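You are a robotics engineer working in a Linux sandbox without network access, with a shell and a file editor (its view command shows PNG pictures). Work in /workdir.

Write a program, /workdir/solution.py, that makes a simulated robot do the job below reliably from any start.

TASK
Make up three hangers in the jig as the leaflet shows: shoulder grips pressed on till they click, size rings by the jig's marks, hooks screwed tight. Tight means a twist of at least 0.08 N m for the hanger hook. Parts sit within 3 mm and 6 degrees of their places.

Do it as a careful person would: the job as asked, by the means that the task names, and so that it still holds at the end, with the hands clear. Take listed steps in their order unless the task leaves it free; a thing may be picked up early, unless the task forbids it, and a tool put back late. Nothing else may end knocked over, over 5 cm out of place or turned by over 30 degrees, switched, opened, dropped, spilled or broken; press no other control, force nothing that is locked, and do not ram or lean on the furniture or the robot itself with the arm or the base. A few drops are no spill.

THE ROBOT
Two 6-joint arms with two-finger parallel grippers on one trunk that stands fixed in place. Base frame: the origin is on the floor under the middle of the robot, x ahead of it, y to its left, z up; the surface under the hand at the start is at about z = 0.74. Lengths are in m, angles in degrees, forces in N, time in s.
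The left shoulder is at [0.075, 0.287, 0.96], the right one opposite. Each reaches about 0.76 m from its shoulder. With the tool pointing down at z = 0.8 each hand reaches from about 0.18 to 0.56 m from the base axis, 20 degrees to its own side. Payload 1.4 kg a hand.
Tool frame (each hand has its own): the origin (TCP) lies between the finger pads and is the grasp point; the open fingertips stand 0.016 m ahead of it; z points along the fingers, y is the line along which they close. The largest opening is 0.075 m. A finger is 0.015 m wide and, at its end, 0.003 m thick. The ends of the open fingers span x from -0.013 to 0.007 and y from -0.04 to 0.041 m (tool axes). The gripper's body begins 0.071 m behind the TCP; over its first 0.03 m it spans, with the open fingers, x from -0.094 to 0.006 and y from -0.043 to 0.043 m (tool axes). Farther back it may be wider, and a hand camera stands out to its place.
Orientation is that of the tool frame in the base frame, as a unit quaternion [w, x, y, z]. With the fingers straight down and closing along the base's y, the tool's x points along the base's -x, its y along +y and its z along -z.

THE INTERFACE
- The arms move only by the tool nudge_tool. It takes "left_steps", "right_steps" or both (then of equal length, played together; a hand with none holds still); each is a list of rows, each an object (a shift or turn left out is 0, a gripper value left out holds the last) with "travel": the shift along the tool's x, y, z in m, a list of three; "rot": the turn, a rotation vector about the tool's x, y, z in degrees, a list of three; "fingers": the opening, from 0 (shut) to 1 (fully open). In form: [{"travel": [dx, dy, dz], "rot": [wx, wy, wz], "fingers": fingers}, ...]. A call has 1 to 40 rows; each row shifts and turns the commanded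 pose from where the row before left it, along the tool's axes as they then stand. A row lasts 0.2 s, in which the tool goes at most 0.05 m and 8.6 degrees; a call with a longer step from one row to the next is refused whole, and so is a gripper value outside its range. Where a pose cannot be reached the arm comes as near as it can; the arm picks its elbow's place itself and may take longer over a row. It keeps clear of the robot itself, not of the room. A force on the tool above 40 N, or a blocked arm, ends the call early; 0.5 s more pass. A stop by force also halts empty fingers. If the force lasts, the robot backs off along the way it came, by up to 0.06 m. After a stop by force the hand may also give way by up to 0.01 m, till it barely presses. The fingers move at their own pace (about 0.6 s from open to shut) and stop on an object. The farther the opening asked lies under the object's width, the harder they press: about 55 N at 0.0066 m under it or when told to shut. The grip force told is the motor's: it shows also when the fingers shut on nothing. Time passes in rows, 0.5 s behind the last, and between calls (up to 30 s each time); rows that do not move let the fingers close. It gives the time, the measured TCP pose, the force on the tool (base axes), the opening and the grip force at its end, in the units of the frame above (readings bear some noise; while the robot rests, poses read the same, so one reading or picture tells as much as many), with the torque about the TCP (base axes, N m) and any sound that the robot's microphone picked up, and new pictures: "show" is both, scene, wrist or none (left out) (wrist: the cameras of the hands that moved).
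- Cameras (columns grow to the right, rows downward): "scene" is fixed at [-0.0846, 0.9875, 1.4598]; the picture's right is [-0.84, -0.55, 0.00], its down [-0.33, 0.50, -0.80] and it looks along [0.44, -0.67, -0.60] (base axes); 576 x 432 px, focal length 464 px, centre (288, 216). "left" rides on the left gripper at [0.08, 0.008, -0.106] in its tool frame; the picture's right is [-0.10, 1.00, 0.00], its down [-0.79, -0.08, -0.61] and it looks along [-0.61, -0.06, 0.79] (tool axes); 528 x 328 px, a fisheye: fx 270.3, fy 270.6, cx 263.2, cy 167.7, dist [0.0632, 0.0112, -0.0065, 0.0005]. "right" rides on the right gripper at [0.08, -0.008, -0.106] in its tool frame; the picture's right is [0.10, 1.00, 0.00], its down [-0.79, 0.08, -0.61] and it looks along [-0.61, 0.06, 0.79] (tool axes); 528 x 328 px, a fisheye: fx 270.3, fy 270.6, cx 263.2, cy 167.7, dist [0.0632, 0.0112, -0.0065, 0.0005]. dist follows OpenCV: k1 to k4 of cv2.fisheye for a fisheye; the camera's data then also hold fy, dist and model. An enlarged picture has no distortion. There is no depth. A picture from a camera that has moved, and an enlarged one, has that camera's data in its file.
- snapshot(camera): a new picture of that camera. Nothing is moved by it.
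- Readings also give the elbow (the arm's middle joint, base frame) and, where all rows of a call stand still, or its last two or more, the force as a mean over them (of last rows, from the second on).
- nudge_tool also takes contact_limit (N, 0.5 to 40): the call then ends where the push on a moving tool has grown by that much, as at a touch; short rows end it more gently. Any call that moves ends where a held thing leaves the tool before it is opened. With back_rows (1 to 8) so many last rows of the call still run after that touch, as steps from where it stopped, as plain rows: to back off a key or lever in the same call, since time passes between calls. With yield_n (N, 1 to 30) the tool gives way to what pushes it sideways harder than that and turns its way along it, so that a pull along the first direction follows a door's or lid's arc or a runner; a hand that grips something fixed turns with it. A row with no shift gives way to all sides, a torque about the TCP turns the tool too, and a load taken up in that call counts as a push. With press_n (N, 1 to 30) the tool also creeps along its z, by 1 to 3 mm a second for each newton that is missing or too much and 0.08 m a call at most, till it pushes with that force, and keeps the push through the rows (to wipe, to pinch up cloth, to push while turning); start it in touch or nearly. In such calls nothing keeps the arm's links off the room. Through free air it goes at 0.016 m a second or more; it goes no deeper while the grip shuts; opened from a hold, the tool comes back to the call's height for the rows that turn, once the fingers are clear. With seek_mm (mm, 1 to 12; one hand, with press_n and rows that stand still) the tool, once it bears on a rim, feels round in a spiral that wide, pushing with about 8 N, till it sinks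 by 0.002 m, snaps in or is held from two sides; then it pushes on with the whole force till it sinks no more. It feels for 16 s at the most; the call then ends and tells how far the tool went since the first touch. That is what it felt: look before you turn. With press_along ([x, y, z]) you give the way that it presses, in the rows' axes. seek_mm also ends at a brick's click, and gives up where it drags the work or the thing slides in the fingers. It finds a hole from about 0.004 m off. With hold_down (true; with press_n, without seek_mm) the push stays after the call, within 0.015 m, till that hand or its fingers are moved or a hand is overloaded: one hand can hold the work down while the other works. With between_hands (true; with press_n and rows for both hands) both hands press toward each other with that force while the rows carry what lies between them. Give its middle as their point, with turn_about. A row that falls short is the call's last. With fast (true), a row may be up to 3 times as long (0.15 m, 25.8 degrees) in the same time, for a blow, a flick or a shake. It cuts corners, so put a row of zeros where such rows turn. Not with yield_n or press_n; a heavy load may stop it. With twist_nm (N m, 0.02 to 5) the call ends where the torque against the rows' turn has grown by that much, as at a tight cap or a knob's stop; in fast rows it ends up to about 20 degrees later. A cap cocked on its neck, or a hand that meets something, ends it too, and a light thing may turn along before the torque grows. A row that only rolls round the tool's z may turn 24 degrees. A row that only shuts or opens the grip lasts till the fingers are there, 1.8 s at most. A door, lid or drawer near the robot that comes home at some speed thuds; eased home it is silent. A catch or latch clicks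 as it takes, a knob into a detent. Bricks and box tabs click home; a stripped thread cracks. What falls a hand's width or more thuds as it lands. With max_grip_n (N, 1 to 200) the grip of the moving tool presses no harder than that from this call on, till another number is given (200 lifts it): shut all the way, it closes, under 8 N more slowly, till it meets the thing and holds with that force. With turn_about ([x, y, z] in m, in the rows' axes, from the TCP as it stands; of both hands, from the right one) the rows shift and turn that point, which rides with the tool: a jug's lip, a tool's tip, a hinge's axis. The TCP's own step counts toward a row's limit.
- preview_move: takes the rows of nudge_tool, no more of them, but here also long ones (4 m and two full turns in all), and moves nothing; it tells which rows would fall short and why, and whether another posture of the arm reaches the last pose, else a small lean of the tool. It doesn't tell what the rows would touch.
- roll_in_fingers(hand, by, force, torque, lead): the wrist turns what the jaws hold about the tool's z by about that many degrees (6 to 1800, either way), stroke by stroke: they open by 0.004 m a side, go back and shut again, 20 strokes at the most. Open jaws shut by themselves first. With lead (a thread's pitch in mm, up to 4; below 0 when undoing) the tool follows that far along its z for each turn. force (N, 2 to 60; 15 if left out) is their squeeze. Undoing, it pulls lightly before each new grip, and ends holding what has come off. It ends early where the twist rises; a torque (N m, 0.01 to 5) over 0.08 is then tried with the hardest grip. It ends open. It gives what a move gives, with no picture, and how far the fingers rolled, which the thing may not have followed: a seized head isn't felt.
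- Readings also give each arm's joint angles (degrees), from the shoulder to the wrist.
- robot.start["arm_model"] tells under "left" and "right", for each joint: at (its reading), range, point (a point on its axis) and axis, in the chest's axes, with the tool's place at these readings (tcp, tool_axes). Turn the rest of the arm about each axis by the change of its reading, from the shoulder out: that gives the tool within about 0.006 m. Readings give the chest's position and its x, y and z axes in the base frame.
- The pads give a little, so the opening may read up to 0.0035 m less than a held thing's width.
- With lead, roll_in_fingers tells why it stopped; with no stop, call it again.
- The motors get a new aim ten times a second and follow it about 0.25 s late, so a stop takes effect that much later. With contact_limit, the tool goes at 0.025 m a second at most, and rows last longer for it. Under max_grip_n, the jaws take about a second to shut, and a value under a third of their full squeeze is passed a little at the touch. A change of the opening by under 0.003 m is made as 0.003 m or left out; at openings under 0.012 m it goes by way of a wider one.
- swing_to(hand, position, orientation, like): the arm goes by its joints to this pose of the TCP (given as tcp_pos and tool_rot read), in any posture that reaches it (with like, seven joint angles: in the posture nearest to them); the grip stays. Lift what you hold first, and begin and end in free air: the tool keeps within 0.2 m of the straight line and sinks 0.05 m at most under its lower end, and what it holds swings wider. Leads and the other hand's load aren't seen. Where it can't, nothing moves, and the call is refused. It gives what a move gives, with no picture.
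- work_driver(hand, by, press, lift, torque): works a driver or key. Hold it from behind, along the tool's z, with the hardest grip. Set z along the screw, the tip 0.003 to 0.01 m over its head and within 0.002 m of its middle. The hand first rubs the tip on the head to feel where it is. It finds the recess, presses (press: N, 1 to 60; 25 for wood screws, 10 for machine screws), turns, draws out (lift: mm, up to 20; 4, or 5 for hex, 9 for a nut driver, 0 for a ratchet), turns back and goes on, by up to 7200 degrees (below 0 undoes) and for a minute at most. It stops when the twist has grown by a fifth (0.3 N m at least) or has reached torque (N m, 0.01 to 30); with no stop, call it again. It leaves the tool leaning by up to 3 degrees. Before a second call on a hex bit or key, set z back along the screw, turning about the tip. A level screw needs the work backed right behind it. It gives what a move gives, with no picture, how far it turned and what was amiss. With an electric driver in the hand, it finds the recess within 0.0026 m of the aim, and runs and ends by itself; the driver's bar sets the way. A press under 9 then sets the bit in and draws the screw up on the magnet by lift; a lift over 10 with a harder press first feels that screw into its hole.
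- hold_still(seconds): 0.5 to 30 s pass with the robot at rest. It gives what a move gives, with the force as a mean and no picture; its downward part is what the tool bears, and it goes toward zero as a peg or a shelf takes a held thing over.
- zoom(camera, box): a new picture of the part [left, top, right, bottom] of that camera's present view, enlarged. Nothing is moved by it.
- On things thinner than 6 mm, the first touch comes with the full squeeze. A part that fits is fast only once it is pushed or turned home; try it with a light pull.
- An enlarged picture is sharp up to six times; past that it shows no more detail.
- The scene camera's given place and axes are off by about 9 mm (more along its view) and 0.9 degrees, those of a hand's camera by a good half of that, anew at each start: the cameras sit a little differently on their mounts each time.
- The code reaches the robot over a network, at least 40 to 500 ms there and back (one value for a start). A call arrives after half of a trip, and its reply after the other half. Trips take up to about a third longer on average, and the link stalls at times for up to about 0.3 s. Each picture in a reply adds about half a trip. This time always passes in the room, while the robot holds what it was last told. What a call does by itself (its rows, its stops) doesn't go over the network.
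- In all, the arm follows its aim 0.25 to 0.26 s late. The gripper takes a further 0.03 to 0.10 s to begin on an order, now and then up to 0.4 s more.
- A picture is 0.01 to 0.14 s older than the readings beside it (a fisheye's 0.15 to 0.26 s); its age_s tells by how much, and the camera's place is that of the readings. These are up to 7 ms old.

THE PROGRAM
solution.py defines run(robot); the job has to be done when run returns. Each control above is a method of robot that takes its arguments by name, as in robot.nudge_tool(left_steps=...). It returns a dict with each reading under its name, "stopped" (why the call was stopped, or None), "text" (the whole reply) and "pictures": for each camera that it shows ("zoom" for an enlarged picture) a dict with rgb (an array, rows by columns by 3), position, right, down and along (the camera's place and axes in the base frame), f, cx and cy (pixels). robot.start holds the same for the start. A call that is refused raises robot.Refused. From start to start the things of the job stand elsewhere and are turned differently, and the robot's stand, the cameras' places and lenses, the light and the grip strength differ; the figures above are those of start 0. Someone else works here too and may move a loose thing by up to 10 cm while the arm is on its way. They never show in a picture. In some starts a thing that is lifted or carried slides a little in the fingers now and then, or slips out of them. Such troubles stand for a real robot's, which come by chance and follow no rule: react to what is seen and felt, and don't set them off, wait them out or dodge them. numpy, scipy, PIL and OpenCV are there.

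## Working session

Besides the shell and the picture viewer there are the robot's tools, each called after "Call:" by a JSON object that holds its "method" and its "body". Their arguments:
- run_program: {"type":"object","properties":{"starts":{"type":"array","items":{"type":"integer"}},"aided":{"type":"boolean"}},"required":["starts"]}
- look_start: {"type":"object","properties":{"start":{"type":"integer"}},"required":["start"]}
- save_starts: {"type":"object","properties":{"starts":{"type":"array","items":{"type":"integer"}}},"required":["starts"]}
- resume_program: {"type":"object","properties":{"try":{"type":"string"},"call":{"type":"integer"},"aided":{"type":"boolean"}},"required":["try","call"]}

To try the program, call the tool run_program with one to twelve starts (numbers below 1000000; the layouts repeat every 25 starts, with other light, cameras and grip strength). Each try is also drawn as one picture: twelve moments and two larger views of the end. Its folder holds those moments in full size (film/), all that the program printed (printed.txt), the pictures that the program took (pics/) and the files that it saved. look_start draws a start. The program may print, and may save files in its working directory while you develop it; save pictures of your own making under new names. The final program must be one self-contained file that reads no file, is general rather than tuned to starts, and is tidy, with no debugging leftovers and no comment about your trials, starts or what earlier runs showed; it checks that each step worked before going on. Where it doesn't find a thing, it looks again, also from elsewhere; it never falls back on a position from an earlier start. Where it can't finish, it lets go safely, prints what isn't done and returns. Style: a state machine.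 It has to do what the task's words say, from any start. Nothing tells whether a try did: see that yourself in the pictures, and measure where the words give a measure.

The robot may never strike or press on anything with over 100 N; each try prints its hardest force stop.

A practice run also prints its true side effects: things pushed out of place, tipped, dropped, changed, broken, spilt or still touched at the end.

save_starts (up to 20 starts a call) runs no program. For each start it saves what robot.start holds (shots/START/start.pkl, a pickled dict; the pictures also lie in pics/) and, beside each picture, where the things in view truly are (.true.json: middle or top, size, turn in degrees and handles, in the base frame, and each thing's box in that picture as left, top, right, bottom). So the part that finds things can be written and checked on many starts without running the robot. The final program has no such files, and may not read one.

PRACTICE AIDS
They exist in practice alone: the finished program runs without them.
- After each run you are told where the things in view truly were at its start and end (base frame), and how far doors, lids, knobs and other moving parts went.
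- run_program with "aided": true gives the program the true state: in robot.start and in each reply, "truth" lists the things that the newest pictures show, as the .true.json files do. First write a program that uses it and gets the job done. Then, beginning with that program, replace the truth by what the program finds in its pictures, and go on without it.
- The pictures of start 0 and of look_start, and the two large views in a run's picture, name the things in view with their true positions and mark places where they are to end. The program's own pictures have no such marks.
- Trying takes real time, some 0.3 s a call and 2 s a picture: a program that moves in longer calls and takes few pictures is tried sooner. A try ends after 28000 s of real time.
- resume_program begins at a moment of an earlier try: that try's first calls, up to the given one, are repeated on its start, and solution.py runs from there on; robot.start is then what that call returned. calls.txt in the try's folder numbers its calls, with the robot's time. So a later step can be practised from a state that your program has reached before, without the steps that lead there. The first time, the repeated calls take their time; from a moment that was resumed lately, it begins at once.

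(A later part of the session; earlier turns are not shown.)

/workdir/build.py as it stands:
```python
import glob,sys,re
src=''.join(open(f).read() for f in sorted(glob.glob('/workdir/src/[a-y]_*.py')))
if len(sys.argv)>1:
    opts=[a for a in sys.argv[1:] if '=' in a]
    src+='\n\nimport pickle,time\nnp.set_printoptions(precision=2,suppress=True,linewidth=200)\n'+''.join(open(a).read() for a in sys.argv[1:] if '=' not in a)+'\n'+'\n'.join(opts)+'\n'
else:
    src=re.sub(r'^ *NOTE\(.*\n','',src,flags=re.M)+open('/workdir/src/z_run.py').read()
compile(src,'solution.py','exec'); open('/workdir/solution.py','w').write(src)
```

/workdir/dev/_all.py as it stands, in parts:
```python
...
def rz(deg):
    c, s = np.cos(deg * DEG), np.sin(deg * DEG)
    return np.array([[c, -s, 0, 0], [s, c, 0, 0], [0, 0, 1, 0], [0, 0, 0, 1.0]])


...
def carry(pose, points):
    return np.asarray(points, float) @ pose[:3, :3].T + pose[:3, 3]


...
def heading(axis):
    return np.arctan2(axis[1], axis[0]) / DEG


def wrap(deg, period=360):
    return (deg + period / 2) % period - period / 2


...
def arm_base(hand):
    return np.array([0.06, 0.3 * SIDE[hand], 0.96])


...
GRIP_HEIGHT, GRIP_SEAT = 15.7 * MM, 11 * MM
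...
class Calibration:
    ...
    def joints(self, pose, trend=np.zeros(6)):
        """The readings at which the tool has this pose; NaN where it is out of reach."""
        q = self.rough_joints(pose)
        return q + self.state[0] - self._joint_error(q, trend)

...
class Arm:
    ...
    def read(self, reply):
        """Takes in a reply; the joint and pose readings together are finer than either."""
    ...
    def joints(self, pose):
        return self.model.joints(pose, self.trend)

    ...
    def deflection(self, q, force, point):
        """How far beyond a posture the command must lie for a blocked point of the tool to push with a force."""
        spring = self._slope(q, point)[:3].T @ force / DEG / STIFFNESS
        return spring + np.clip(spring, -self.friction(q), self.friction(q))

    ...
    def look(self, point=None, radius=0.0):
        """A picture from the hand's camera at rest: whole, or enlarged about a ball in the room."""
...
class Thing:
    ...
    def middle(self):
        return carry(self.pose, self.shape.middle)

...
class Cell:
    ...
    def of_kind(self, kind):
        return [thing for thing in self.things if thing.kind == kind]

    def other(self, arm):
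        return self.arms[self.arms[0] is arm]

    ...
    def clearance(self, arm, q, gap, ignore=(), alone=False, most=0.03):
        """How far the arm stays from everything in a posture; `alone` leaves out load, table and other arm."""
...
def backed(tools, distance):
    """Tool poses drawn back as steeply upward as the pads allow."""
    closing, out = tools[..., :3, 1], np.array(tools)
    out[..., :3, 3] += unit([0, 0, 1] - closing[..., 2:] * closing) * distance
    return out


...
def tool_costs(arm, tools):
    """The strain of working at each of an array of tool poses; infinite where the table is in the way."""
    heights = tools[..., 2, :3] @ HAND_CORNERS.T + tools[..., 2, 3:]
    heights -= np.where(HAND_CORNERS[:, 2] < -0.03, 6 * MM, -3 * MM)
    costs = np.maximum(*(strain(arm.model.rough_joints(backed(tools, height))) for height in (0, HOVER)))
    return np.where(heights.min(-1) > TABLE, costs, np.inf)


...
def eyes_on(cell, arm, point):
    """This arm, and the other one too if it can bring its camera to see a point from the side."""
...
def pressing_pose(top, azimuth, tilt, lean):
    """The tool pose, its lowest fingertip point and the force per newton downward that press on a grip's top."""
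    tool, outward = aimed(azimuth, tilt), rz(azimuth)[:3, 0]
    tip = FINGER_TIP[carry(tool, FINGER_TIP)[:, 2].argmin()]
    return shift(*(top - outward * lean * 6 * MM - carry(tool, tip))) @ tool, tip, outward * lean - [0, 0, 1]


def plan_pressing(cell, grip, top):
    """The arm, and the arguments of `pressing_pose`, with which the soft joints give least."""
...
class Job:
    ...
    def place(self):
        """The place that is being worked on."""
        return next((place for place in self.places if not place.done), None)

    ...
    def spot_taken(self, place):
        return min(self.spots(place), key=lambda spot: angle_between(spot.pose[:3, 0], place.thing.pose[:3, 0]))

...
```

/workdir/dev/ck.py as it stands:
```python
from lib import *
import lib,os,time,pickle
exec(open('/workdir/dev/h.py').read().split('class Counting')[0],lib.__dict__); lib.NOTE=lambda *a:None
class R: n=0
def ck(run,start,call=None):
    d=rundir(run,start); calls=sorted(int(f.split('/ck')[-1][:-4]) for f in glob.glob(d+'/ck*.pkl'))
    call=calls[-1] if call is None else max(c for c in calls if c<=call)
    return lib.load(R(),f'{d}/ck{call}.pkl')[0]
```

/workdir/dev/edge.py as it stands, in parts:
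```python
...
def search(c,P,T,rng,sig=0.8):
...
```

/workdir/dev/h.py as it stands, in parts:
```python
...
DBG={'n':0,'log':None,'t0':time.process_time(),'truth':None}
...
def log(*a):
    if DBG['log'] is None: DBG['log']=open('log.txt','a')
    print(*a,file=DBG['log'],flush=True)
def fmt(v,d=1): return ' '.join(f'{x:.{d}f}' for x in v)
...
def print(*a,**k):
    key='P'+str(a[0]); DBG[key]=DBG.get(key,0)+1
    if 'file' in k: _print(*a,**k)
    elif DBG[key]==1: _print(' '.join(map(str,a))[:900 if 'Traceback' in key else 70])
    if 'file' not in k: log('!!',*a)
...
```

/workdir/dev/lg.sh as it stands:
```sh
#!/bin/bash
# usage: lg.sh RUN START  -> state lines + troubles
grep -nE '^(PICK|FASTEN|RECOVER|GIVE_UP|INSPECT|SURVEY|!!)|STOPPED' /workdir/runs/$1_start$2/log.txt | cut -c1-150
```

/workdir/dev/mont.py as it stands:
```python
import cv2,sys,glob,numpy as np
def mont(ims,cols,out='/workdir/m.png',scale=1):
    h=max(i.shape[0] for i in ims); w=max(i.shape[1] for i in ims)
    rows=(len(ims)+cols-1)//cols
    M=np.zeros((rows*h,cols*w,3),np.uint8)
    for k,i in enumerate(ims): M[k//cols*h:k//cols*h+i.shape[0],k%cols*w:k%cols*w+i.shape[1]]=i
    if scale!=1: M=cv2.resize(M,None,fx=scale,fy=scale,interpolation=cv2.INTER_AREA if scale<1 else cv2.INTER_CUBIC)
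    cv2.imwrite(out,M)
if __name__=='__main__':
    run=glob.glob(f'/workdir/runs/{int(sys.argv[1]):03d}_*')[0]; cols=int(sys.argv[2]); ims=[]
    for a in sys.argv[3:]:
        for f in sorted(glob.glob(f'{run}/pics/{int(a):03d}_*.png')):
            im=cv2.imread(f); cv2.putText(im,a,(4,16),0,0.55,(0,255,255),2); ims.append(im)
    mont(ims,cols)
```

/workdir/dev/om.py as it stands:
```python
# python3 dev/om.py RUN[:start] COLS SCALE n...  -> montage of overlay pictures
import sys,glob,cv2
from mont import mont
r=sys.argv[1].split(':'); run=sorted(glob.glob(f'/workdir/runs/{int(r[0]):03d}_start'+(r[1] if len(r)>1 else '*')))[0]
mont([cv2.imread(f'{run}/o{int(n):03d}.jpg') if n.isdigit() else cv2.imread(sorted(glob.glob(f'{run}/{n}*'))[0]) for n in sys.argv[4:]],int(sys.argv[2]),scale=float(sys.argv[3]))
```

View /workdir/m.png

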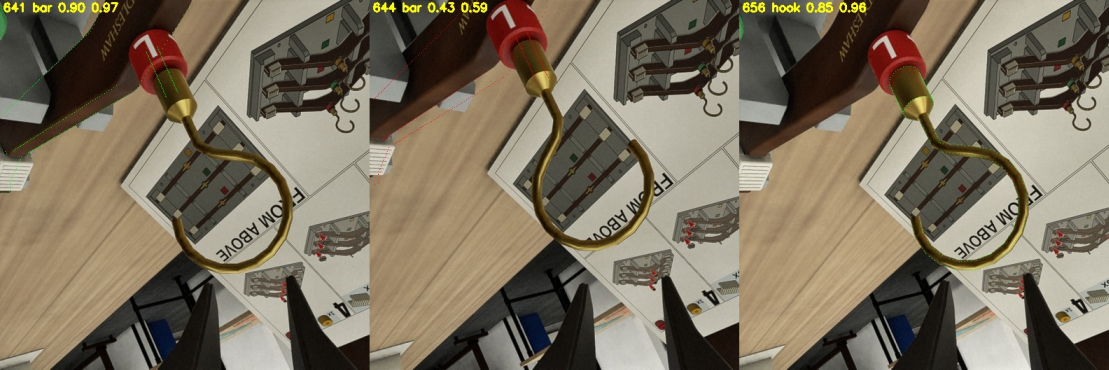

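```bash
cd /workdir && cat > dev/x40.py <<'EOF'
def PEEK(tag,a):
    job=DBG.get('job')
    if not job: return
    cell=job.cell
    if tag=='fit' and a[1].kind=='grip' and 'helper' not in DBG:
        DBG['helper']=cell.other(a[0]); DBG['top']=carry(a[3].pose,[0,0,GRIP_HEIGHT])
        log('helper',eyes_on(cell,a[0],DBG['top']))
    if tag in('lined','press') and 'helper' in DBG:
        v=DBG['helper'].look(DBG['top'],0.035); DBG['k']=DBG.get('k',0)+1
        cv2.imwrite(f'side{DBG["k"]}.jpg',v.rgb[:,:,::-1])
        arm=cell.other(DBG['helper']); v=arm.look(DBG['top'],0.035); cv2.imwrite(f'own{DBG["k"]}.jpg',v.rgb[:,:,::-1])
        log('   lag',fmt(arm.aim-arm.q),'q',fmt(arm.q))
EOF
python3 build.py dev/h.py dev/x40.py "RESUME='/workdir/runs/036_start34/ck590.pkl'" LAST=630 && dev/lg.sh 036 19 | head -30; cat src/f_finding.py
```

```text
9:SURVEY call 18 cpu 4 [the bar of the far hanger] 
102:PICK call 86 cpu 39 [the bar of the far hanger] bar at 0.536 0.489 left w26 relay tilt 18>18
116:PICK call 121 cpu 42 [the bar of the far hanger] bar at 0.384 0.687 left w5 final tilt 32>58
159:FASTEN call 192 cpu 58 [the bar of the far hanger] 
161:PICK call 192 cpu 59 [the bar of the middle hanger] bar at 0.547 0.644 left w26 relay tilt 36>36
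163:!! PICK: the bar is not where it was
164:RECOVER call 198 cpu 61 [the bar of the middle hanger] 
166:SURVEY call 203 cpu 61 [the bar of the middle hanger] 
170:PICK call 210 cpu 64 [the bar of the middle hanger] bar at 0.435 0.045 left w5 relay tilt 30>30
184:PICK call 244 cpu 67 [the bar of the middle hanger] bar at 0.392 0.541 left w5 final tilt 32>58
226:FASTEN call 303 cpu 84 [the bar of the middle hanger] 
228:!! CHOOSE: no arm can bring a bar to its place
229:RECOVER call 303 cpu 85 [the bar of the near hanger] 
231:!! CHOOSE: no arm can bring a bar to its place
232:RECOVER call 311 cpu 86 [the bar of the near hanger] 
234:!! CHOOSE: no arm can bring a bar to its place
235:RECOVER call 319 cpu 87 [the bar of the near hanger] 
237:!! CHOOSE: no arm can bring a bar to its place
238:RECOVER call 327 cpu 88 [the bar of the near hanger] 
240:!! CHOOSE: no arm can bring a bar to its place
241:RECOVER call 335 cpu 89 [the bar of the near hanger] 
243:!! CHOOSE: no arm can bring a bar to its place
244:RECOVER call 343 cpu 90 [the bar of the near hanger] 
246:!! CHOOSE: no arm can bring a bar to its place
247:RECOVER call 351 cpu 91 [the bar of the near hanger] 
249:!! CHOOSE: no arm can bring a bar to its place
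250:RECOVER call 359 cpu 92 [the bar of the near hanger] 
252:!! CHOOSE: no arm can bring a bar to its place
253:RECOVER call 367 cpu 93 [the bar of the near hanger] 
255:!! CHOOSE: no arm can bring a bar to its place


# ---------------------------------------------------------------- finding things on the table

def resting(shape, turn):
    """The pose, turned like this one, in which a shape touches the level 0 with its middle over the origin."""
    return shift(*-carry(turn, shape.middle)[:2], -carry(turn, shape.corners)[:, 2].min()) @ turn


# A kind's shape and colours, the radius of a close look at it, and the support that a fit needs. Then the
# stances in which it may rest on the table and, for the first of these, the height of its top and the turns that differ.
Kind = collections.namedtuple('Kind', 'shape colours radius support stances top turns')
UPRIGHT, BAR_LYING = np.eye(4), shift(0.0495, 0, 0.006) @ ry(-90)
HOOK_LYING = [resting(HOOK, rx(94) @ rz(turn)) for turn in (0, 180)]
RING_TUMBLED = [resting(RING, ry(90))]
GRIP_TUMBLED = [resting(GRIP, turn) for turn in (ry(90), ry(180), rx(90), ry(-90), rx(-90))]
KINDS = {'jig': Kind(JIG, ['pale'], 0.2, 0.76, [UPRIGHT], 0.02, range(-12, 13, 4)),
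         'holder': Kind(HOLDER, ['pale'], 0.12, 0.62, [UPRIGHT], 0.011, range(0, 180, 5)),
         'bar': Kind(BAR, ['brown'], 0.1, 0.65, [BAR_LYING, BAR_LYING @ rz(180), UPRIGHT], 0.009, range(0, 360, 4)),
         'ring': Kind(RING, ['yellow', 'green', 'red'], 0.045, 0.58, [UPRIGHT, *RING_TUMBLED], 0.009, [0]),
         'grip': Kind(GRIP, ['pale'], 0.045, 0.62, [UPRIGHT, *GRIP_TUMBLED], 0.012, range(0, 180, 15)),
         'hook': Kind(HOOK, ['brass'], 0.065, 0.55, [*HOOK_LYING, UPRIGHT], 0.005, range(0, 360, 8))}
CELL = 3 * MM


class Thing:
    """A thing and where it is taken to be."""

    def __init__(self, kind, pose, colour=None):
        self.kind, self.shape, self.pose = kind, KINDS[kind].shape, pose
        self.colour, self.least_support = colour or KINDS[kind].colours[0], KINDS[kind].support

    @property
    def middle(self):
        return carry(self.pose, self.shape.middle)

    @property
    def stance(self):
        """The way of resting on the table that is nearest to how the thing is turned."""
        return max(KINDS[self.kind].stances, key=lambda stance: stance[2, :3] @ self.pose[2, :3])

    def doubt(self, slide, turn):
        """Covariance, in the thing's axes, of a slide (mm) and a turn (degrees) on what it rests on."""
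        lean = 1.5 if self.kind == 'hook' else 0.4
        return spread([slide, slide, 0.4, lean, lean, turn], inverse(self.pose) @ shift(*self.pose[:3, 3]))

    def slide_to(self, pose):
        """Takes on just that part of a new pose that is a slide and a turn on a level."""
        self.pose = rz(heading(pose[:3, :3] @ self.pose[0, :3])) @ self.pose
        self.pose[:2, 3] += (carry(pose, self.shape.middle) - self.middle)[:2]


def covered(view, screens):
    """The pixels that these placed shapes cover."""
    mask = np.zeros(view.rgb.shape[:2], np.uint8)
    for shape, pose in screens:
        for solid in shape.solids:
            corners = carry(inverse(view.pose) @ pose, solid.corners[::len(solid.corners) // 24 + 1])
            points = np.vstack([(corners + corner) / 2 for corner in corners])
            pixels = view.pixels(points[points[:, 2] > 0.01]).clip(-3000, 3000).astype(np.int32)
            if len(pixels):
                cv2.fillConvexPoly(mask, cv2.convexHull(pixels), 1)
    return cv2.dilate(mask, np.ones((5, 5))) > 0


def table_tone(view, screens):
    """The logarithms of the red, green and blue of the bare table in a picture."""
    rows, columns = np.nonzero(~covered(view, screens))
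    rows, columns = rows[::7], columns[::7]
    x, y = view.on_level(np.c_[columns, rows], TABLE)[:, :2].T
    pixels = np.log(view.smooth[rows, columns][(x > 0.25) & (x < 0.75) & (abs(y) < 0.8)] + 6)
    pixels = pixels[pixels[:, 1] > np.percentile(pixels[:, 1], 80) - 0.4]
    warmth = pixels[:, 0] - pixels[:, 2]
    return np.median(pixels[abs(warmth - np.percentile(warmth, 75)) < 0.05], axis=0)


@functools.lru_cache(maxsize=None)
def footprint(kind, turn):
    """A thing seen from above, as a filter that scores 1 for a perfect match."""
    shape, pose = KINDS[kind].shape, rz(turn) @ KINDS[kind].stances[0]
    half = int(shape.radius / CELL) + 8
    inside = np.zeros((2 * half + 1, 2 * half + 1), np.uint8)
    for solid in shape.solids:
        cells = carry(pose, solid.corners)[:, 1::-1] / CELL + half
        cv2.fillConvexPoly(inside, cv2.convexHull((cells * 16).astype(np.int32)), 1, shift=4)
    border = cv2.dilate(inside, np.ones((11, 11))) - cv2.dilate(inside, np.ones((3, 3)))
    return (inside / inside.sum() - border / border.sum()).astype(np.float32)


def level_grid(low, high, z, step=CELL):
    """Points between two corners on a level, as an array of rows and columns."""
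    return np.stack(np.meshgrid(*(np.arange(a, b, step) for a, b in zip(low, high)), [z], indexing='ij'), -1)[:, :, 0]


def resting_guesses(view, screens, kind, low, high, most):
    """What looks like this kind of thing on the table between two corners, the likeliest first."""
    shape, colours, _, _, stances, top, turns = KINDS[kind]
    grid = level_grid(low - shape.radius - 0.02, high + shape.radius + 0.02, TABLE + top)
    pixels, guesses = view.project(grid), []
    seen = view.inside(pixels) & (view.sample(pixels, covered(view, screens).astype(np.float32)) < 0.5)
    allowed = ((grid[..., :2] >= low) & (grid[..., :2] <= high)).all(-1)
    for colour in colours:
        level = np.where(seen, view.shows(colour, pixels) - 0.5, 0).astype(np.float32)
        best, turned = np.zeros(level.shape), np.zeros(level.shape)
        for turn in turns:
            score = cv2.filter2D(level, -1, footprint(kind, turn), borderType=cv2.BORDER_CONSTANT) * allowed
            best, turned = np.maximum(best, score), np.where(score > best, turn, turned)
        for _ in range(most):
            cell = np.unravel_index(best.argmax(), best.shape)
            if best[cell] < 0.4:
                break
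            pose = shift(*grid[cell][:2], TABLE) @ rz(turned[cell]) @ stances[0]
            guesses.append((best[cell], Thing(kind, pose, colour)))
            best[np.linalg.norm(grid - grid[cell], axis=2) < min(shape.radius, 0.04) + 0.004] = 0
    return [thing for _, thing in sorted(guesses, key=lambda guess: -guess[0])]


def mark_patches(view, screens, jig):
    """Per ring colour: the places across the jig, on a millimetre grid, at which its plate shows that colour."""
    grid = level_grid((-0.1, -0.065), (0.1, 0.065), PLATE_HEIGHT + 0.3 * MM, MM).reshape(-1, 3)
    grid = grid[unhidden(view, carry(jig.pose, grid), screens, 0.0)]
    pixels = view.project(carry(jig.pose, grid))[None]
    return {colour: grid[view.shows(colour, pixels)[0], 0] for colour in KINDS['ring'].colours} if len(grid) else {}
```

Call:
{"method": "resume_program", "body": {"try": "036_start34", "call": 590}}

```text
start 34: the program ran to its end; ended at 858 s after 40 calls; force stops 0; side effects: none; picture: runs/037_start34/film.png
truly, at the start (base frame, m): hanger bar middle [0.557, 0.44, 0.746], turned 178.0 degrees; red size ring middle [0.392, -0.223, 0.747], turned -18.0 degrees; hanger bar middle [0.595, 0.58, 0.746], turned 178.0 degrees; green size ring middle [0.459, -0.339, 0.747], turned -161.0 degrees; hanger bar middle [0.573, -0.11, 0.746], turned 0.0 degrees; yellow size ring middle [0.559, -0.188, 0.747], turned -166.0 degrees; hanger hook middle [0.636, -0.241, 0.794], turned -88.0 degrees; shoulder grip middle [0.442, 0.282, 0.748], turned 28.0 degrees; shoulder grip middle [0.395, 0.197, 0.748], turned -147.0 degrees; hanger hook middle [0.566, -0.244, 0.794], turned -88.0 degrees; shoulder grip middle [0.469, 0.204, 0.748], turned 70.0 degrees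; shoulder grip middle [0.442, 0.114, 0.748], turned 35.0 degrees; hanger hook middle [0.496, -0.246, 0.794], turned -88.0 degrees; shoulder grip middle [0.397, 0.062, 0.748], turned 11.0 degrees; shoulder grip middle [0.432, 0.0, 0.748], turned 172.0 degrees; hook holder middle [0.566, -0.244, 0.751], turned -88.0 degrees
truly, at the end (base frame, m): hanger bar middle [0.665, 0.17, 0.819], turned 90.0 degrees; red size ring middle [0.392, -0.223, 0.747], turned -18.0 degrees; hanger bar middle [0.595, 0.169, 0.82], turned 90.0 degrees; green size ring middle [0.459, -0.339, 0.747], turned -161.0 degrees; hanger bar middle [0.525, 0.17, 0.82], turned 90.0 degrees; yellow size ring middle [0.559, -0.188, 0.747], turned -166.0 degrees; hanger hook middle [0.636, -0.241, 0.794], turned -88.0 degrees; shoulder grip middle [0.442, 0.282, 0.748], turned 28.0 degrees; shoulder grip middle [0.395, 0.197, 0.748], turned -147.0 degrees; hanger hook middle [0.566, -0.244, 0.794], turned -88.0 degrees; shoulder grip middle [0.664, 0.014, 0.79], turned 90.0 degrees; shoulder grip middle [0.665, 0.326, 0.789], turned 90.0 degrees; hanger hook middle [0.496, -0.246, 0.794], turned -88.0 degrees; shoulder grip middle [0.397, 0.062, 0.748], turned 11.0 degrees; shoulder grip middle [0.432, 0.0, 0.748], turned 172.0 degrees; hanger leaflet middle [0.896, 0.169, 0.873], turned -97.0 degrees
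calls 630 cpu 7 done 4 MB 128
```

```bash
cd /workdir && cut -c1-130 runs/037_start34/log.txt; python3 dev/om.py 037 3 0.85 side1 side2 side3 own1 own2 own3
```

```text
FASTEN call 590 cpu 0 [the right grip of the far hanger] 
  o1 c596 l jig 0.91/268/0.71/3 | 0.4 0.3 -0.2 0.0 -0.0 0.1
  o2 c597 l bar 0.91/89/0.97/2 | -0.6 0.5 0.5 0.1 0.9 -0.0
  o3 c600 r jig 0.84/672/0.66/1 | 1.0 -0.4 0.4 -0.0 -0.0 -0.0
helper [<<run_path>.Arm object at 0x7fe80c0c5550>, <<run_path>.Arm object at 0x7fe80c51b390>]
  o4 c600 l grip 0.65/226/0.97/7 | -0.2 -1.2 0.7 1.0 -4.4 -0.9
   lag -0.1 0.0 -0.0 -0.2 -0.2 0.0 q 31.2 62.8 55.4 9.5 111.5 17.2
  lined 3 0.54 -0.56 -0.00 -0.73 0.13 -0.55
   lag -0.4 2.9 1.0 4.5 -0.6 -0.1 q 30.9 64.2 56.1 7.7 111.4 17.3
  press 4 3.2 2.2 1.2 13.9 
   lag -0.4 4.2 1.6 6.5 -1.0 -0.0 q 30.6 64.4 56.8 5.6 111.2 17.3
  press 7 4.5 -2.4 0.0 12.0 
  TEXT 617 stops so far: 1 stopped in row 4 (left hand): the arm was blocked (hand on something outside); the commanded pose is no
  STOPPED stopped in row 4 (left hand): the arm was blocked (hand on something outside); the commanded pose is now the measured on
  TEXT 619 stops so far: 1 | q 30 64 57 3 112 17
  o5 c626 l jig 0.89/248/0.74/3 | 0.2 -1.0 -0.0 -0.1 0.0 0.0
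  o6 c627 l bar 0.91/90/0.95/2 | -0.6 0.3 0.5 0.1 0.9 -0.0
  o7 c627 l grip 0.76/227/0.97/2 | -0.7 -1.0 -0.3 0.0 0.6 -0.3
!! calls 630 cpu 7 done 4 MB 128
```

View /workdir/m.png

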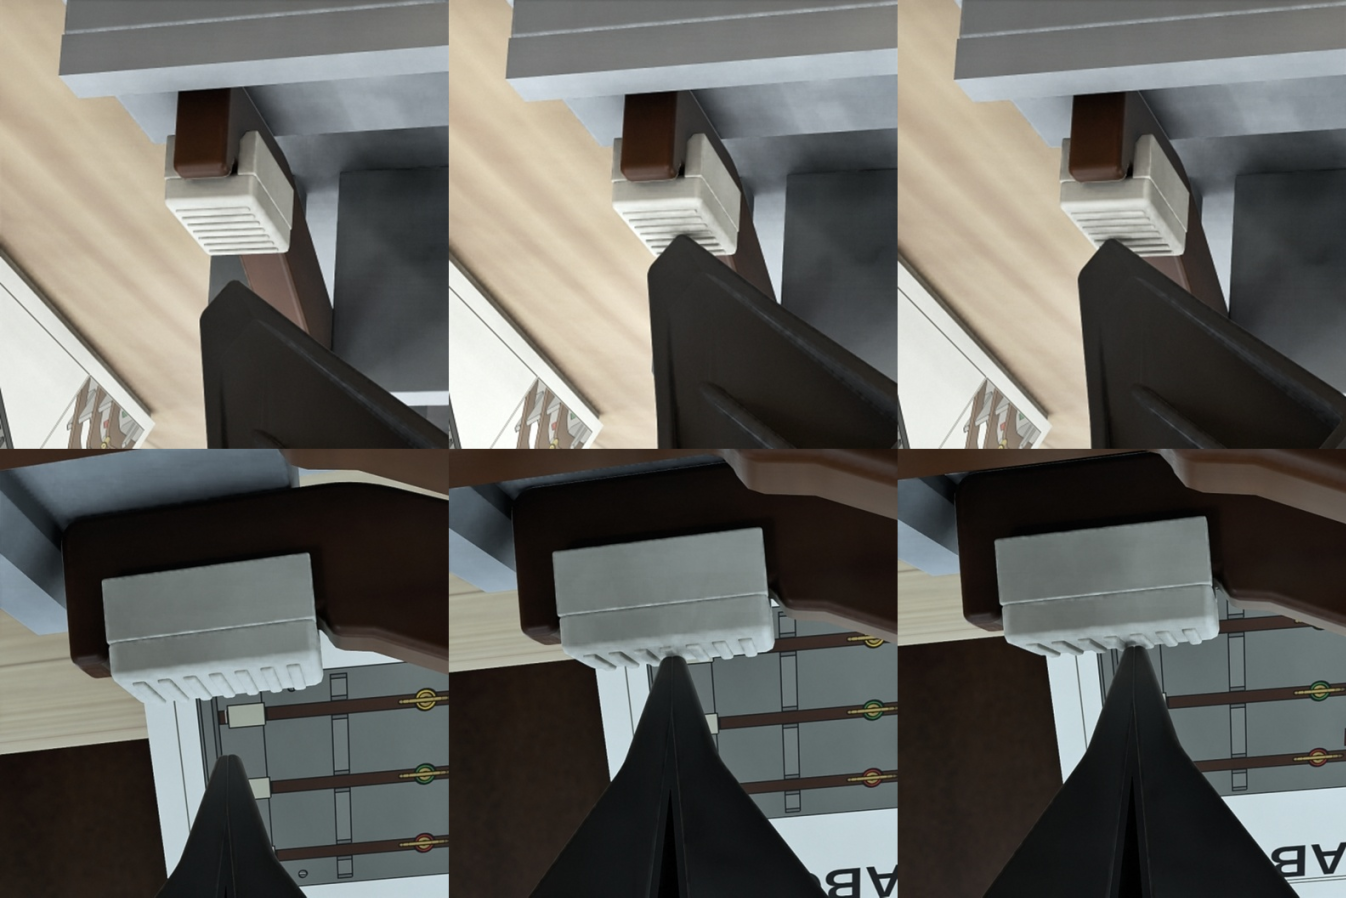

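```bash
cd /workdir/dev && cat > t112.py <<'EOF'
from ck import *
job=ck(36,34,590); cell=job.cell; sp=job.spot_taken(job.place); top=carry(sp.pose,[0,0,GRIP_HEIGHT+.0015])
for arm in cell.arms:
  for turn in (-20,0,20):
    for tilt in (30,35,40,45,50):
        way=heading(top-arm_base(arm.hand))+turn,tilt,.3
        tool,tip,force=pressing_pose(top,*way); q=arm.joints(tool)
        if np.isfinite(q).all(): print(arm.hand,turn,tilt,'q',q.round(0),'cost',tool_costs(arm,tool).round(2),'clear',round(cell.clearance(arm,arm.joints(backed(tool,.0025)),0,[job.place.thing],True)*1e3,1),'defl',arm.deflection(q,force*14,tip).round(1))
EOF
python3 t112.py; cd ..; grep -h -B3 -A0 'snap$' runs/036_start*/log.txt | grep 'press.*snap' | awk '{print $2,$3}' | sort -n | uniq -c | awk '{printf "%s:%s/%s  ",$1,$2,$3}'
```

```text
left -20 45 q [ 23.  69.  43.  21.  76. -16.] cost 1.44 clear -0.3 defl [0.9 7.7 4.1 8.4 1.2 0.4]
left -20 50 q [ 23.  63.  57.   8.  74. -15.] cost 0.0 clear -1.5 defl [ 0.9  7.6  4.1 10.1  1.5  0.3]
left 0 40 q [27. 75. 29. 32. 92.  1.] cost inf clear 9.0 defl [-0.1  7.7  4.1  7.  -0.6  0.1]
left 0 45 q [27. 66. 50. 15. 92.  1.] cost 0.42 clear -0.2 defl [-0.1  7.6  4.1  8.8 -0.6  0.1]
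left 0 50 q [27. 61. 62.  3. 92.  1.] cost 0.0 clear -8.4 defl [-0.1  7.6  4.1 10.6 -0.6  0.1]
left 20 45 q [ 30.  70.  41.  23. 108.  18.] cost 1.98 clear 10.5 defl [-0.9  7.7  4.1  8.3 -1.9 -0.1]
left 20 50 q [ 31.  64.  55.   9. 110.  17.] cost 0.02 clear 7.4 defl [-0.9  7.6  4.1  9.9 -2.1 -0.2]
right -20 45 q [ 31.  77.  26.  30. 105.  17.] cost inf clear 8.8 defl [-0.9  7.8  4.2  8.4 -1.2 -0.4]
right -20 50 q [ 31.  68.  47.  13. 106.  16.] cost 0.67 clear 9.4 defl [-0.9  7.8  4.2 10.  -1.5 -0.4]
right 0 45 q [28. 71. 39. 21. 88. -0.] cost 2.8 clear 8.5 defl [ 0.   7.8  4.2  8.8  0.6 -0.1]
right 0 50 q [28. 65. 54.  6. 88. -0.] cost 0.05 clear 8.6 defl [ 0.   7.7  4.2 10.6  0.5 -0.1]
right 20 45 q [ 24.  78.  25.  30.  72. -17.] cost inf clear 8.6 defl [0.9 7.8 4.2 8.3 1.8 0.1]
right 20 50 q [ 24.  69.  47.  13.  71. -16.] cost 0.72 clear 8.3 defl [0.9 7.8 4.2 9.9 2.  0.1]
1:0/7.3  3:0/7.6  1:0/7.7  1:13/4.3  1:13/4.6  2:13/4.7  2:13/5.0  2:13/5.1  3:13/5.2  1:13/5.3  2:13/5.4  2:13/5.5  2:13/5.7  3:13/5.8  1:13/6.0  2:13/6.2  1:13/6.9  2:16/4.5  1:16/4.6  1:16/4.7  2:16/5.2  2:16/5.4  2:16/5.5  2:16/5.6  1:16/5.7  3:16/5.9  1:16/6.0  1:16/6.1  1:16/6.2  1:16/6.3  2:16/6.5  1:16/6.6  1:16/6.8  2:16/6.9  1:16/7.0  2:16/7.1  
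```

```bash
cd /workdir/dev && cat > t113.py <<'EOF'
from ck import *
import glob,re,sys
rows=[]
for f in sorted(glob.glob('/workdir/runs/036_start*/log.txt')):
    L=open(f).read().split('\n'); run,start=re.search(r'(\d+)_start(\d+)',f).groups()
    for i,l in enumerate(L):
        m=re.match(r'FASTEN call (\d+) .*\[the (left|right) grip of the (\w+)',l)
        if m and L[i-1].startswith('  depth'):
            job=ck(int(run),int(start),int(m[1])); cell=job.cell
            sp=job.spot_taken(job.place); top=carry(sp.pose,[0,0,GRIP_HEIGHT+.0015])
            arm,way=plan_pressing(cell,job.place.thing,top)
            k=i+1; P=[]; n=0
            while not re.match('[A-Z]',L[k]):
                n+=L[k].startswith('  lined')
                if n==1 and L[k].startswith('  press'): P.append([float(x) for x in L[k].split()[1:6]])
                k+=1
            P=np.array(P); d=(P[:,2:5]-P[0,2:5])@sp.pose[:3,:3].T@rz(way[0])[:3,:3]
            rows.append((way[2],way[1],np.linalg.norm((top-arm_base(arm.hand))[:2]),wrap(way[0]-heading(top-arm_base(arm.hand))),wrap(way[0]),start,' '.join(f'{a:.0f}:{x:.1f},{y:.1f}' for a,(x,y,z) in zip(P[1:,0],d[1:]))))
for r in sorted(rows):
    if r[0]>0.1: print('lean %.2f tilt %d r %.2f turn %.0f az %.0f s%s | %s'%r)
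print(sum(r[0]<.1 for r in rows))
EOF
python3 t113.py
```

```text
lean 0.15 tilt 10 r 0.40 turn 0 az 35 s12 | 7:0.0,0.2 10:-0.1,0.3 13:-0.1,0.4 16:-0.3,0.3
lean 0.15 tilt 10 r 0.41 turn -20 az -31 s12 | 7:0.3,-0.4 10:0.6,-0.5 13:0.7,-0.6 16:0.3,-0.9
lean 0.15 tilt 10 r 0.42 turn 0 az -35 s14 | 7:0.2,0.1 10:0.2,0.2 13:0.1,0.2 16:-0.0,-0.1
lean 0.15 tilt 10 r 0.42 turn 20 az -15 s20 | 7:0.1,0.2 10:0.1,0.3 13:0.0,0.4
lean 0.15 tilt 10 r 0.43 turn 20 az 29 s20 | 7:0.1,0.8 10:0.6,1.1 13:0.5,1.2
lean 0.15 tilt 10 r 0.43 turn 20 az 29 s14 | 7:0.3,0.4 10:0.5,0.7 13:0.3,1.1
lean 0.15 tilt 10 r 0.44 turn 20 az 3 s21 | 7:0.1,0.4 10:0.2,0.8 13:0.1,1.0 16:0.1,1.3
lean 0.15 tilt 10 r 0.45 turn 20 az -11 s18 | 7:-0.2,0.6 10:-0.1,0.6 13:0.0,0.9 16:-0.2,1.0 19:-0.2,1.0 0:-0.1,1.0 0:0.0,0.9 0:0.1,0.9
lean 0.15 tilt 10 r 0.45 turn 40 az 50 s18 | 7:0.5,0.7 10:0.7,1.0 13:0.7,1.4
lean 0.15 tilt 10 r 0.45 turn -40 az -16 s21 | 7:0.2,-0.4 10:0.1,-0.7 13:0.0,-1.1
lean 0.15 tilt 10 r 0.46 turn 0 az -9 s26 | 7:-0.0,0.1 10:0.0,0.0 13:-0.2,-0.0 16:-0.1,-0.1
lean 0.15 tilt 10 r 0.47 turn 0 az -29 s13 | 7:0.1,-0.0 10:0.1,0.1 13:-0.4,0.2
lean 0.15 tilt 20 r 0.41 turn -20 az -1 s15 | 7:0.1,-0.1 10:0.2,-0.3 13:-0.3,-0.6
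lean 0.15 tilt 20 r 0.41 turn 0 az -32 s17 | 7:-0.1,0.0 10:0.1,-0.1 13:0.3,-0.3 16:-0.2,-0.2
lean 0.15 tilt 20 r 0.43 turn 0 az 12 s17 | 7:-0.1,0.0 10:-0.1,0.1 13:-0.6,0.0
lean 0.15 tilt 20 r 0.44 turn 0 az 18 s16 | 7:-0.2,0.2 10:-0.5,0.2 13:-0.4,0.4 16:-0.8,0.6
lean 0.15 tilt 20 r 0.46 turn -20 az 10 s12 | 7:-0.2,-0.5 10:-0.3,-0.5 13:-0.4,-0.7 16:-0.8,-0.6
lean 0.15 tilt 20 r 0.46 turn -20 az -42 s16 | 7:-0.1,-0.3 10:0.1,-0.5 13:-0.7,-0.7
lean 0.15 tilt 20 r 0.46 turn 20 az 31 s13 | 7:-0.1,0.6 10:0.0,1.3 13:-0.1,1.6 16:-0.7,1.8
lean 0.15 tilt 20 r 0.47 turn -20 az -48 s17 | 7:-0.1,-0.1 10:-0.0,-0.6 13:-0.1,-0.9 16:-0.7,-0.9
lean 0.15 tilt 20 r 0.48 turn -20 az -3 s15 | 7:-0.1,-0.2 10:-0.1,-0.4 13:-0.2,-0.5 16:-0.8,-0.8
lean 0.15 tilt 20 r 0.48 turn 0 az -30 s14 | 7:0.0,0.0 10:-0.0,0.2 13:-0.7,0.8
lean 0.15 tilt 20 r 0.48 turn 0 az -10 s12 | 7:-0.2,0.1 10:-0.1,0.1 13:-0.7,0.2
lean 0.15 tilt 20 r 0.48 turn 40 az 10 s20 | 7:-0.3,0.5 10:-0.2,0.7 13:-0.3,0.9 16:-0.3,1.0
lean 0.15 tilt 20 r 0.50 turn -20 az -13 s20 | 7:-0.3,-0.3 10:-0.5,-0.5 13:-0.6,-0.5
lean 0.15 tilt 20 r 0.51 turn 0 az -27 s18 | 7:-0.5,-0.1 10:-0.6,-0.3 13:-0.6,-1.2
lean 0.15 tilt 20 r 0.51 turn -20 az -35 s21 | 7:-0.2,-0.2 10:-0.1,-1.3 13:0.0,-1.9 16:-0.5,-2.1
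lean 0.15 tilt 20 r 0.52 turn 20 az 45 s26 | 7:-0.3,0.3 10:-0.0,0.4 13:-0.6,0.4
lean 0.15 tilt 20 r 0.52 turn 0 az 21 s21 | 7:-0.2,0.3 10:-0.3,0.4 13:-0.0,0.9 16:-0.6,0.8
lean 0.15 tilt 20 r 0.53 turn 0 az -7 s26 | 7:-0.3,-0.4 10:-0.2,-0.3 13:-0.7,-0.3 16:-0.9,-0.3
lean 0.15 tilt 30 r 0.50 turn 0 az -20 s15 | 7:-0.2,0.2 10:-0.5,0.4 13:-0.8,0.3 16:-1.5,0.5
lean 0.15 tilt 30 r 0.52 turn -20 az 6 s12 | 7:-0.4,0.0 10:-0.6,0.2 13:-1.2,-0.1
lean 0.15 tilt 30 r 0.53 turn 0 az -25 s13 | 7:-0.2,-0.1 10:-0.4,-0.1 13:-1.5,1.1
lean 0.15 tilt 30 r 0.53 turn 0 az 10 s13 | 7:-0.5,0.2 10:-0.6,0.7 13:-1.3,1.0
lean 0.15 tilt 30 r 0.55 turn -20 az -47 s20 | 7:-0.1,-0.8 10:0.0,-1.0 13:-0.5,-1.6 0:-1.0,-1.9
lean 0.15 tilt 30 r 0.58 turn 0 az 22 s26 | 7:-0.1,0.0 10:-0.6,0.2 13:-1.1,0.5 0:-1.1,0.4
lean 0.30 tilt 40 r 0.59 turn -20 az -42 s13 | 7:0.4,-0.3 10:0.4,-0.5 13:0.7,-1.2 0:0.2,-1.3
lean 0.30 tilt 40 r 0.60 turn -20 az -17 s34 | 7:-0.1,-0.6 10:-0.0,-0.9 13:-0.4,-1.4 0:-0.4,-1.5
lean 0.30 tilt 40 r 0.60 turn -20 az -26 s26 | 7:0.2,-0.6 10:-0.1,-0.9 13:-0.2,-1.0 0:-0.2,-0.7
lean 0.30 tilt 40 r 0.65 turn 0 az 20 s26 | 7:0.2,-0.1 10:0.2,0.3 13:-0.6,-0.3
lean 0.45 tilt 50 r 0.66 turn 20 az -5 s34 | 7:4.3,3.7
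20
```

```bash
cd /workdir && sed -n 100,118p runs/036_start19/log.txt | cut -c1-120; sed -n 159,171p runs/036_start19/log.txt | cut -c1-120; cd dev; python3 - <<'EOF'
from ck import *
for c in (86,121,192,210,303):
    job=ck(36,19,c); print(c,job.cell.jig.middle.round(3),[(t.middle[:2].round(3).tolist(),round(heading(t.pose[:3,2]))) for t in job.cell.of_kind('bar')])
EOF
ls ../shots | head -30; cd ..; python3 - <<'EOF'
import cv2,glob,numpy as np
f=sorted(glob.glob('runs/036_start19/film/*'))[:6]; print(f)
im=[cv2.resize(cv2.imread(x),(576,432)) for x in f]
cv2.imwrite('m.png',np.vstack([np.hstack(im[:3]),np.hstack(im[3:])]))
EOF
```

```text
  marks {'yellow': (1600, -89), 'green': (1841, -20), 'red': (1418, 50)}
CHOOSE call 86 cpu 37 [the bar of the far hanger] 
PICK call 86 cpu 39 [the bar of the far hanger] bar at 0.536 0.489 left w26 relay tilt 18>18
  o93 c92 l bar 0.99/315/0.76/0 | -1.0 0.2 0.7 -0.1 -0.1 -0.2
  o94 c95 l bar 0.98/309/0.90/0 | 0.1 -0.0 -0.1 -0.1 -0.1 0.0
  o95 c98 l bar 0.96/309/0.94/0 | 0.5 0.2 0.2 -0.1 -0.1 0.0
  gap 25.9 off -0.6 0.5 -0.8 -0.1 -0.1 0.1 q -28 56 72 34 89 -6
  o96 c105 l bar* 0.98/166/0.93/1 | 0.4 -0.4 0.8 -0.7 -0.0 0.1
DELIVER call 105 cpu 41 [the bar of the far hanger] 
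  o97 c108 l jig 0.00/0/0.00/0 BAD | 0.0 0.0 0.0 0.0 0.0 0.0
  o98 c109 l bar* 0.96/165/0.17/0 | 0.1 -0.4 0.0 0.2 -0.1 -0.1
  o99 c112 l jig 0.00/0/0.00/0 BAD | 0.0 0.0 0.0 0.0 0.0 0.0
  o100 c113 l bar* 0.97/166/0.17/0 | 0.0 0.1 0.2 1.1 0.1 -0.1
  lined 2 -0.97 1.48 -0.00 0.25 0.04 0.12
  o101 c121 l bar 0.89/313/0.17/8 | -1.6 1.6 1.6 1.1 -0.7 1.0
CHOOSE call 121 cpu 42 [the bar of the far hanger] 
PICK call 121 cpu 42 [the bar of the far hanger] bar at 0.384 0.687 left w5 final tilt 32>58
  o102 c125 l bar 0.92/372/0.74/1 | 0.8 -0.8 1.3 -0.1 -0.2 -0.7
  o103 c128 l bar 0.91/372/0.74/1 | 0.2 0.1 0.6 -0.1 -0.1 -0.2
FASTEN call 192 cpu 58 [the bar of the far hanger] 
CHOOSE call 192 cpu 58 [the bar of the middle hanger] 
PICK call 192 cpu 59 [the bar of the middle hanger] bar at 0.547 0.644 left w26 relay tilt 36>36
  o139 c198 l bar 0.24/358/0.00/3 BAD | 5.2 5.2 0.9 0.1 0.1 -5.1
!! PICK: the bar is not where it was
RECOVER call 198 cpu 61 [the bar of the middle hanger] 
CHOOSE call 203 cpu 61 [the bar of the middle hanger] 
SURVEY call 203 cpu 61 [the bar of the middle hanger] 
  o140 c206 l jig 0.88/300/0.83/3 | -1.3 0.5 -1.2 0.1 0.0 -0.1
  o141 c210 l bar 0.97/411/0.61/7 | -6.7 10.8 0.3 0.1 0.2 -0.1
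CHOOSE call 210 cpu 62 [the bar of the middle hanger] 
PICK call 210 cpu 64 [the bar of the middle hanger] bar at 0.435 0.045 left w5 relay tilt 30>30
  o142 c214 l bar 0.90/223/0.71/4 | -4.1 -0.6 1.4 -0.4 -0.6 0.7
86 [0.47 0.27 0.78] [([0.429, -0.004], -97), ([0.536, 0.539], 90), ([0.554, 0.693], 82)]
121 [0.47 0.27 0.78] [([0.429, -0.004], -97), ([0.336, 0.7], 164), ([0.554, 0.693], 82)]
192 [0.47 0.27 0.78] [([0.429, -0.004], -97), ([0.541, 0.272], 0), ([0.554, 0.693], 82)]
210 [0.47 0.27 0.78] [([0.429, -0.004], -97), ([0.541, 0.272], 0), ([0.492, 0.862], 84)]
303 [0.47 0.27 0.78] [([0.471, 0.274], 0), ([0.541, 0.272], 0), ([0.492, 0.862], 84)]
0
1
10
11
2
3
4
5
6
7
8
9
['runs/036_start19/film/00_0s.png', 'runs/036_start19/film/01_24s.png', 'runs/036_start19/film/02_46s.png', 'runs/036_start19/film/03_77s.png', 'runs/036_start19/film/04_100s.png', 'runs/036_start19/film/05_135s.png']
```

View /workdir/m.png

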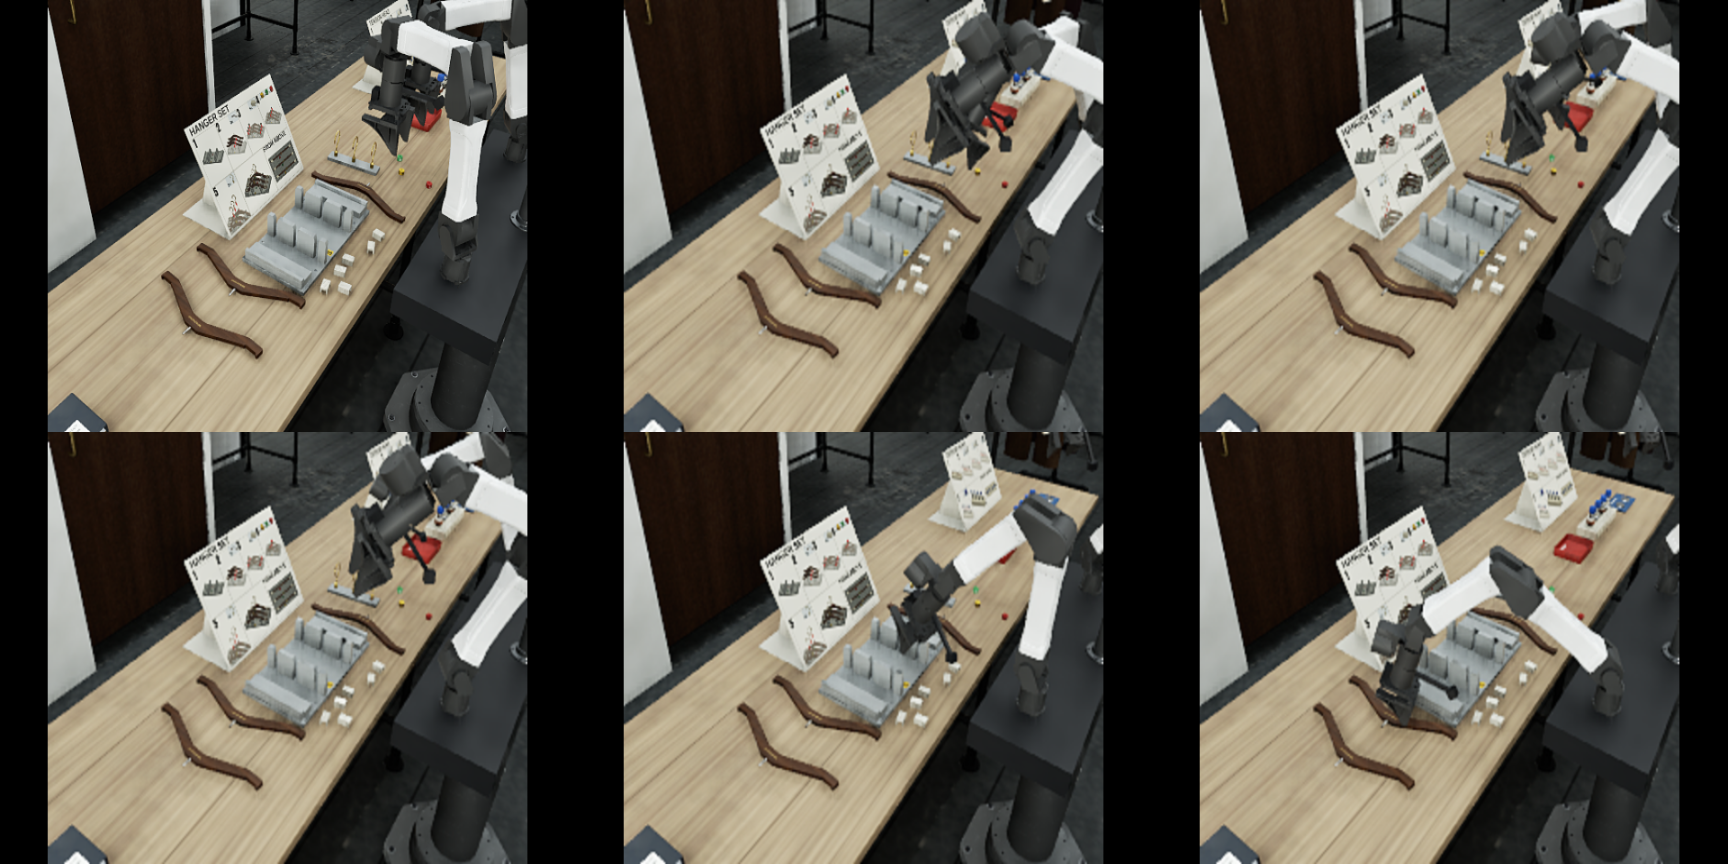

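```bash
cd /workdir && python3 - <<'EOF'
import cv2,glob,numpy as np
f=sorted(glob.glob('runs/036_start19/film/*'))[5:11]; print(f)
im=[cv2.resize(cv2.imread(x)[:, 30:-30],(516,432)) for x in f]
cv2.imwrite('m.png',np.vstack([np.hstack(im[:3]),np.hstack(im[3:])]))
EOF
sed -n '105p;113p;121p;130p;140p;192p;198p;210p' runs/036_start19/calls.txt | cut -c1-100
```

```text
['runs/036_start19/film/05_135s.png', 'runs/036_start19/film/06_170s.png', 'runs/036_start19/film/07_223s.png', 'runs/036_start19/film/08_283s.png', 'runs/036_start19/film/09_373s.png', 'runs/036_start19/film/10_466s.png']
105 145.1 s zoom
113 153.2 s zoom
121 164.5 s zoom
130 175.2 s nudge_tool
140 186.8 s nudge_tool
192 260.4 s zoom
198 274.3 s zoom
210 286.6 s zoom
```

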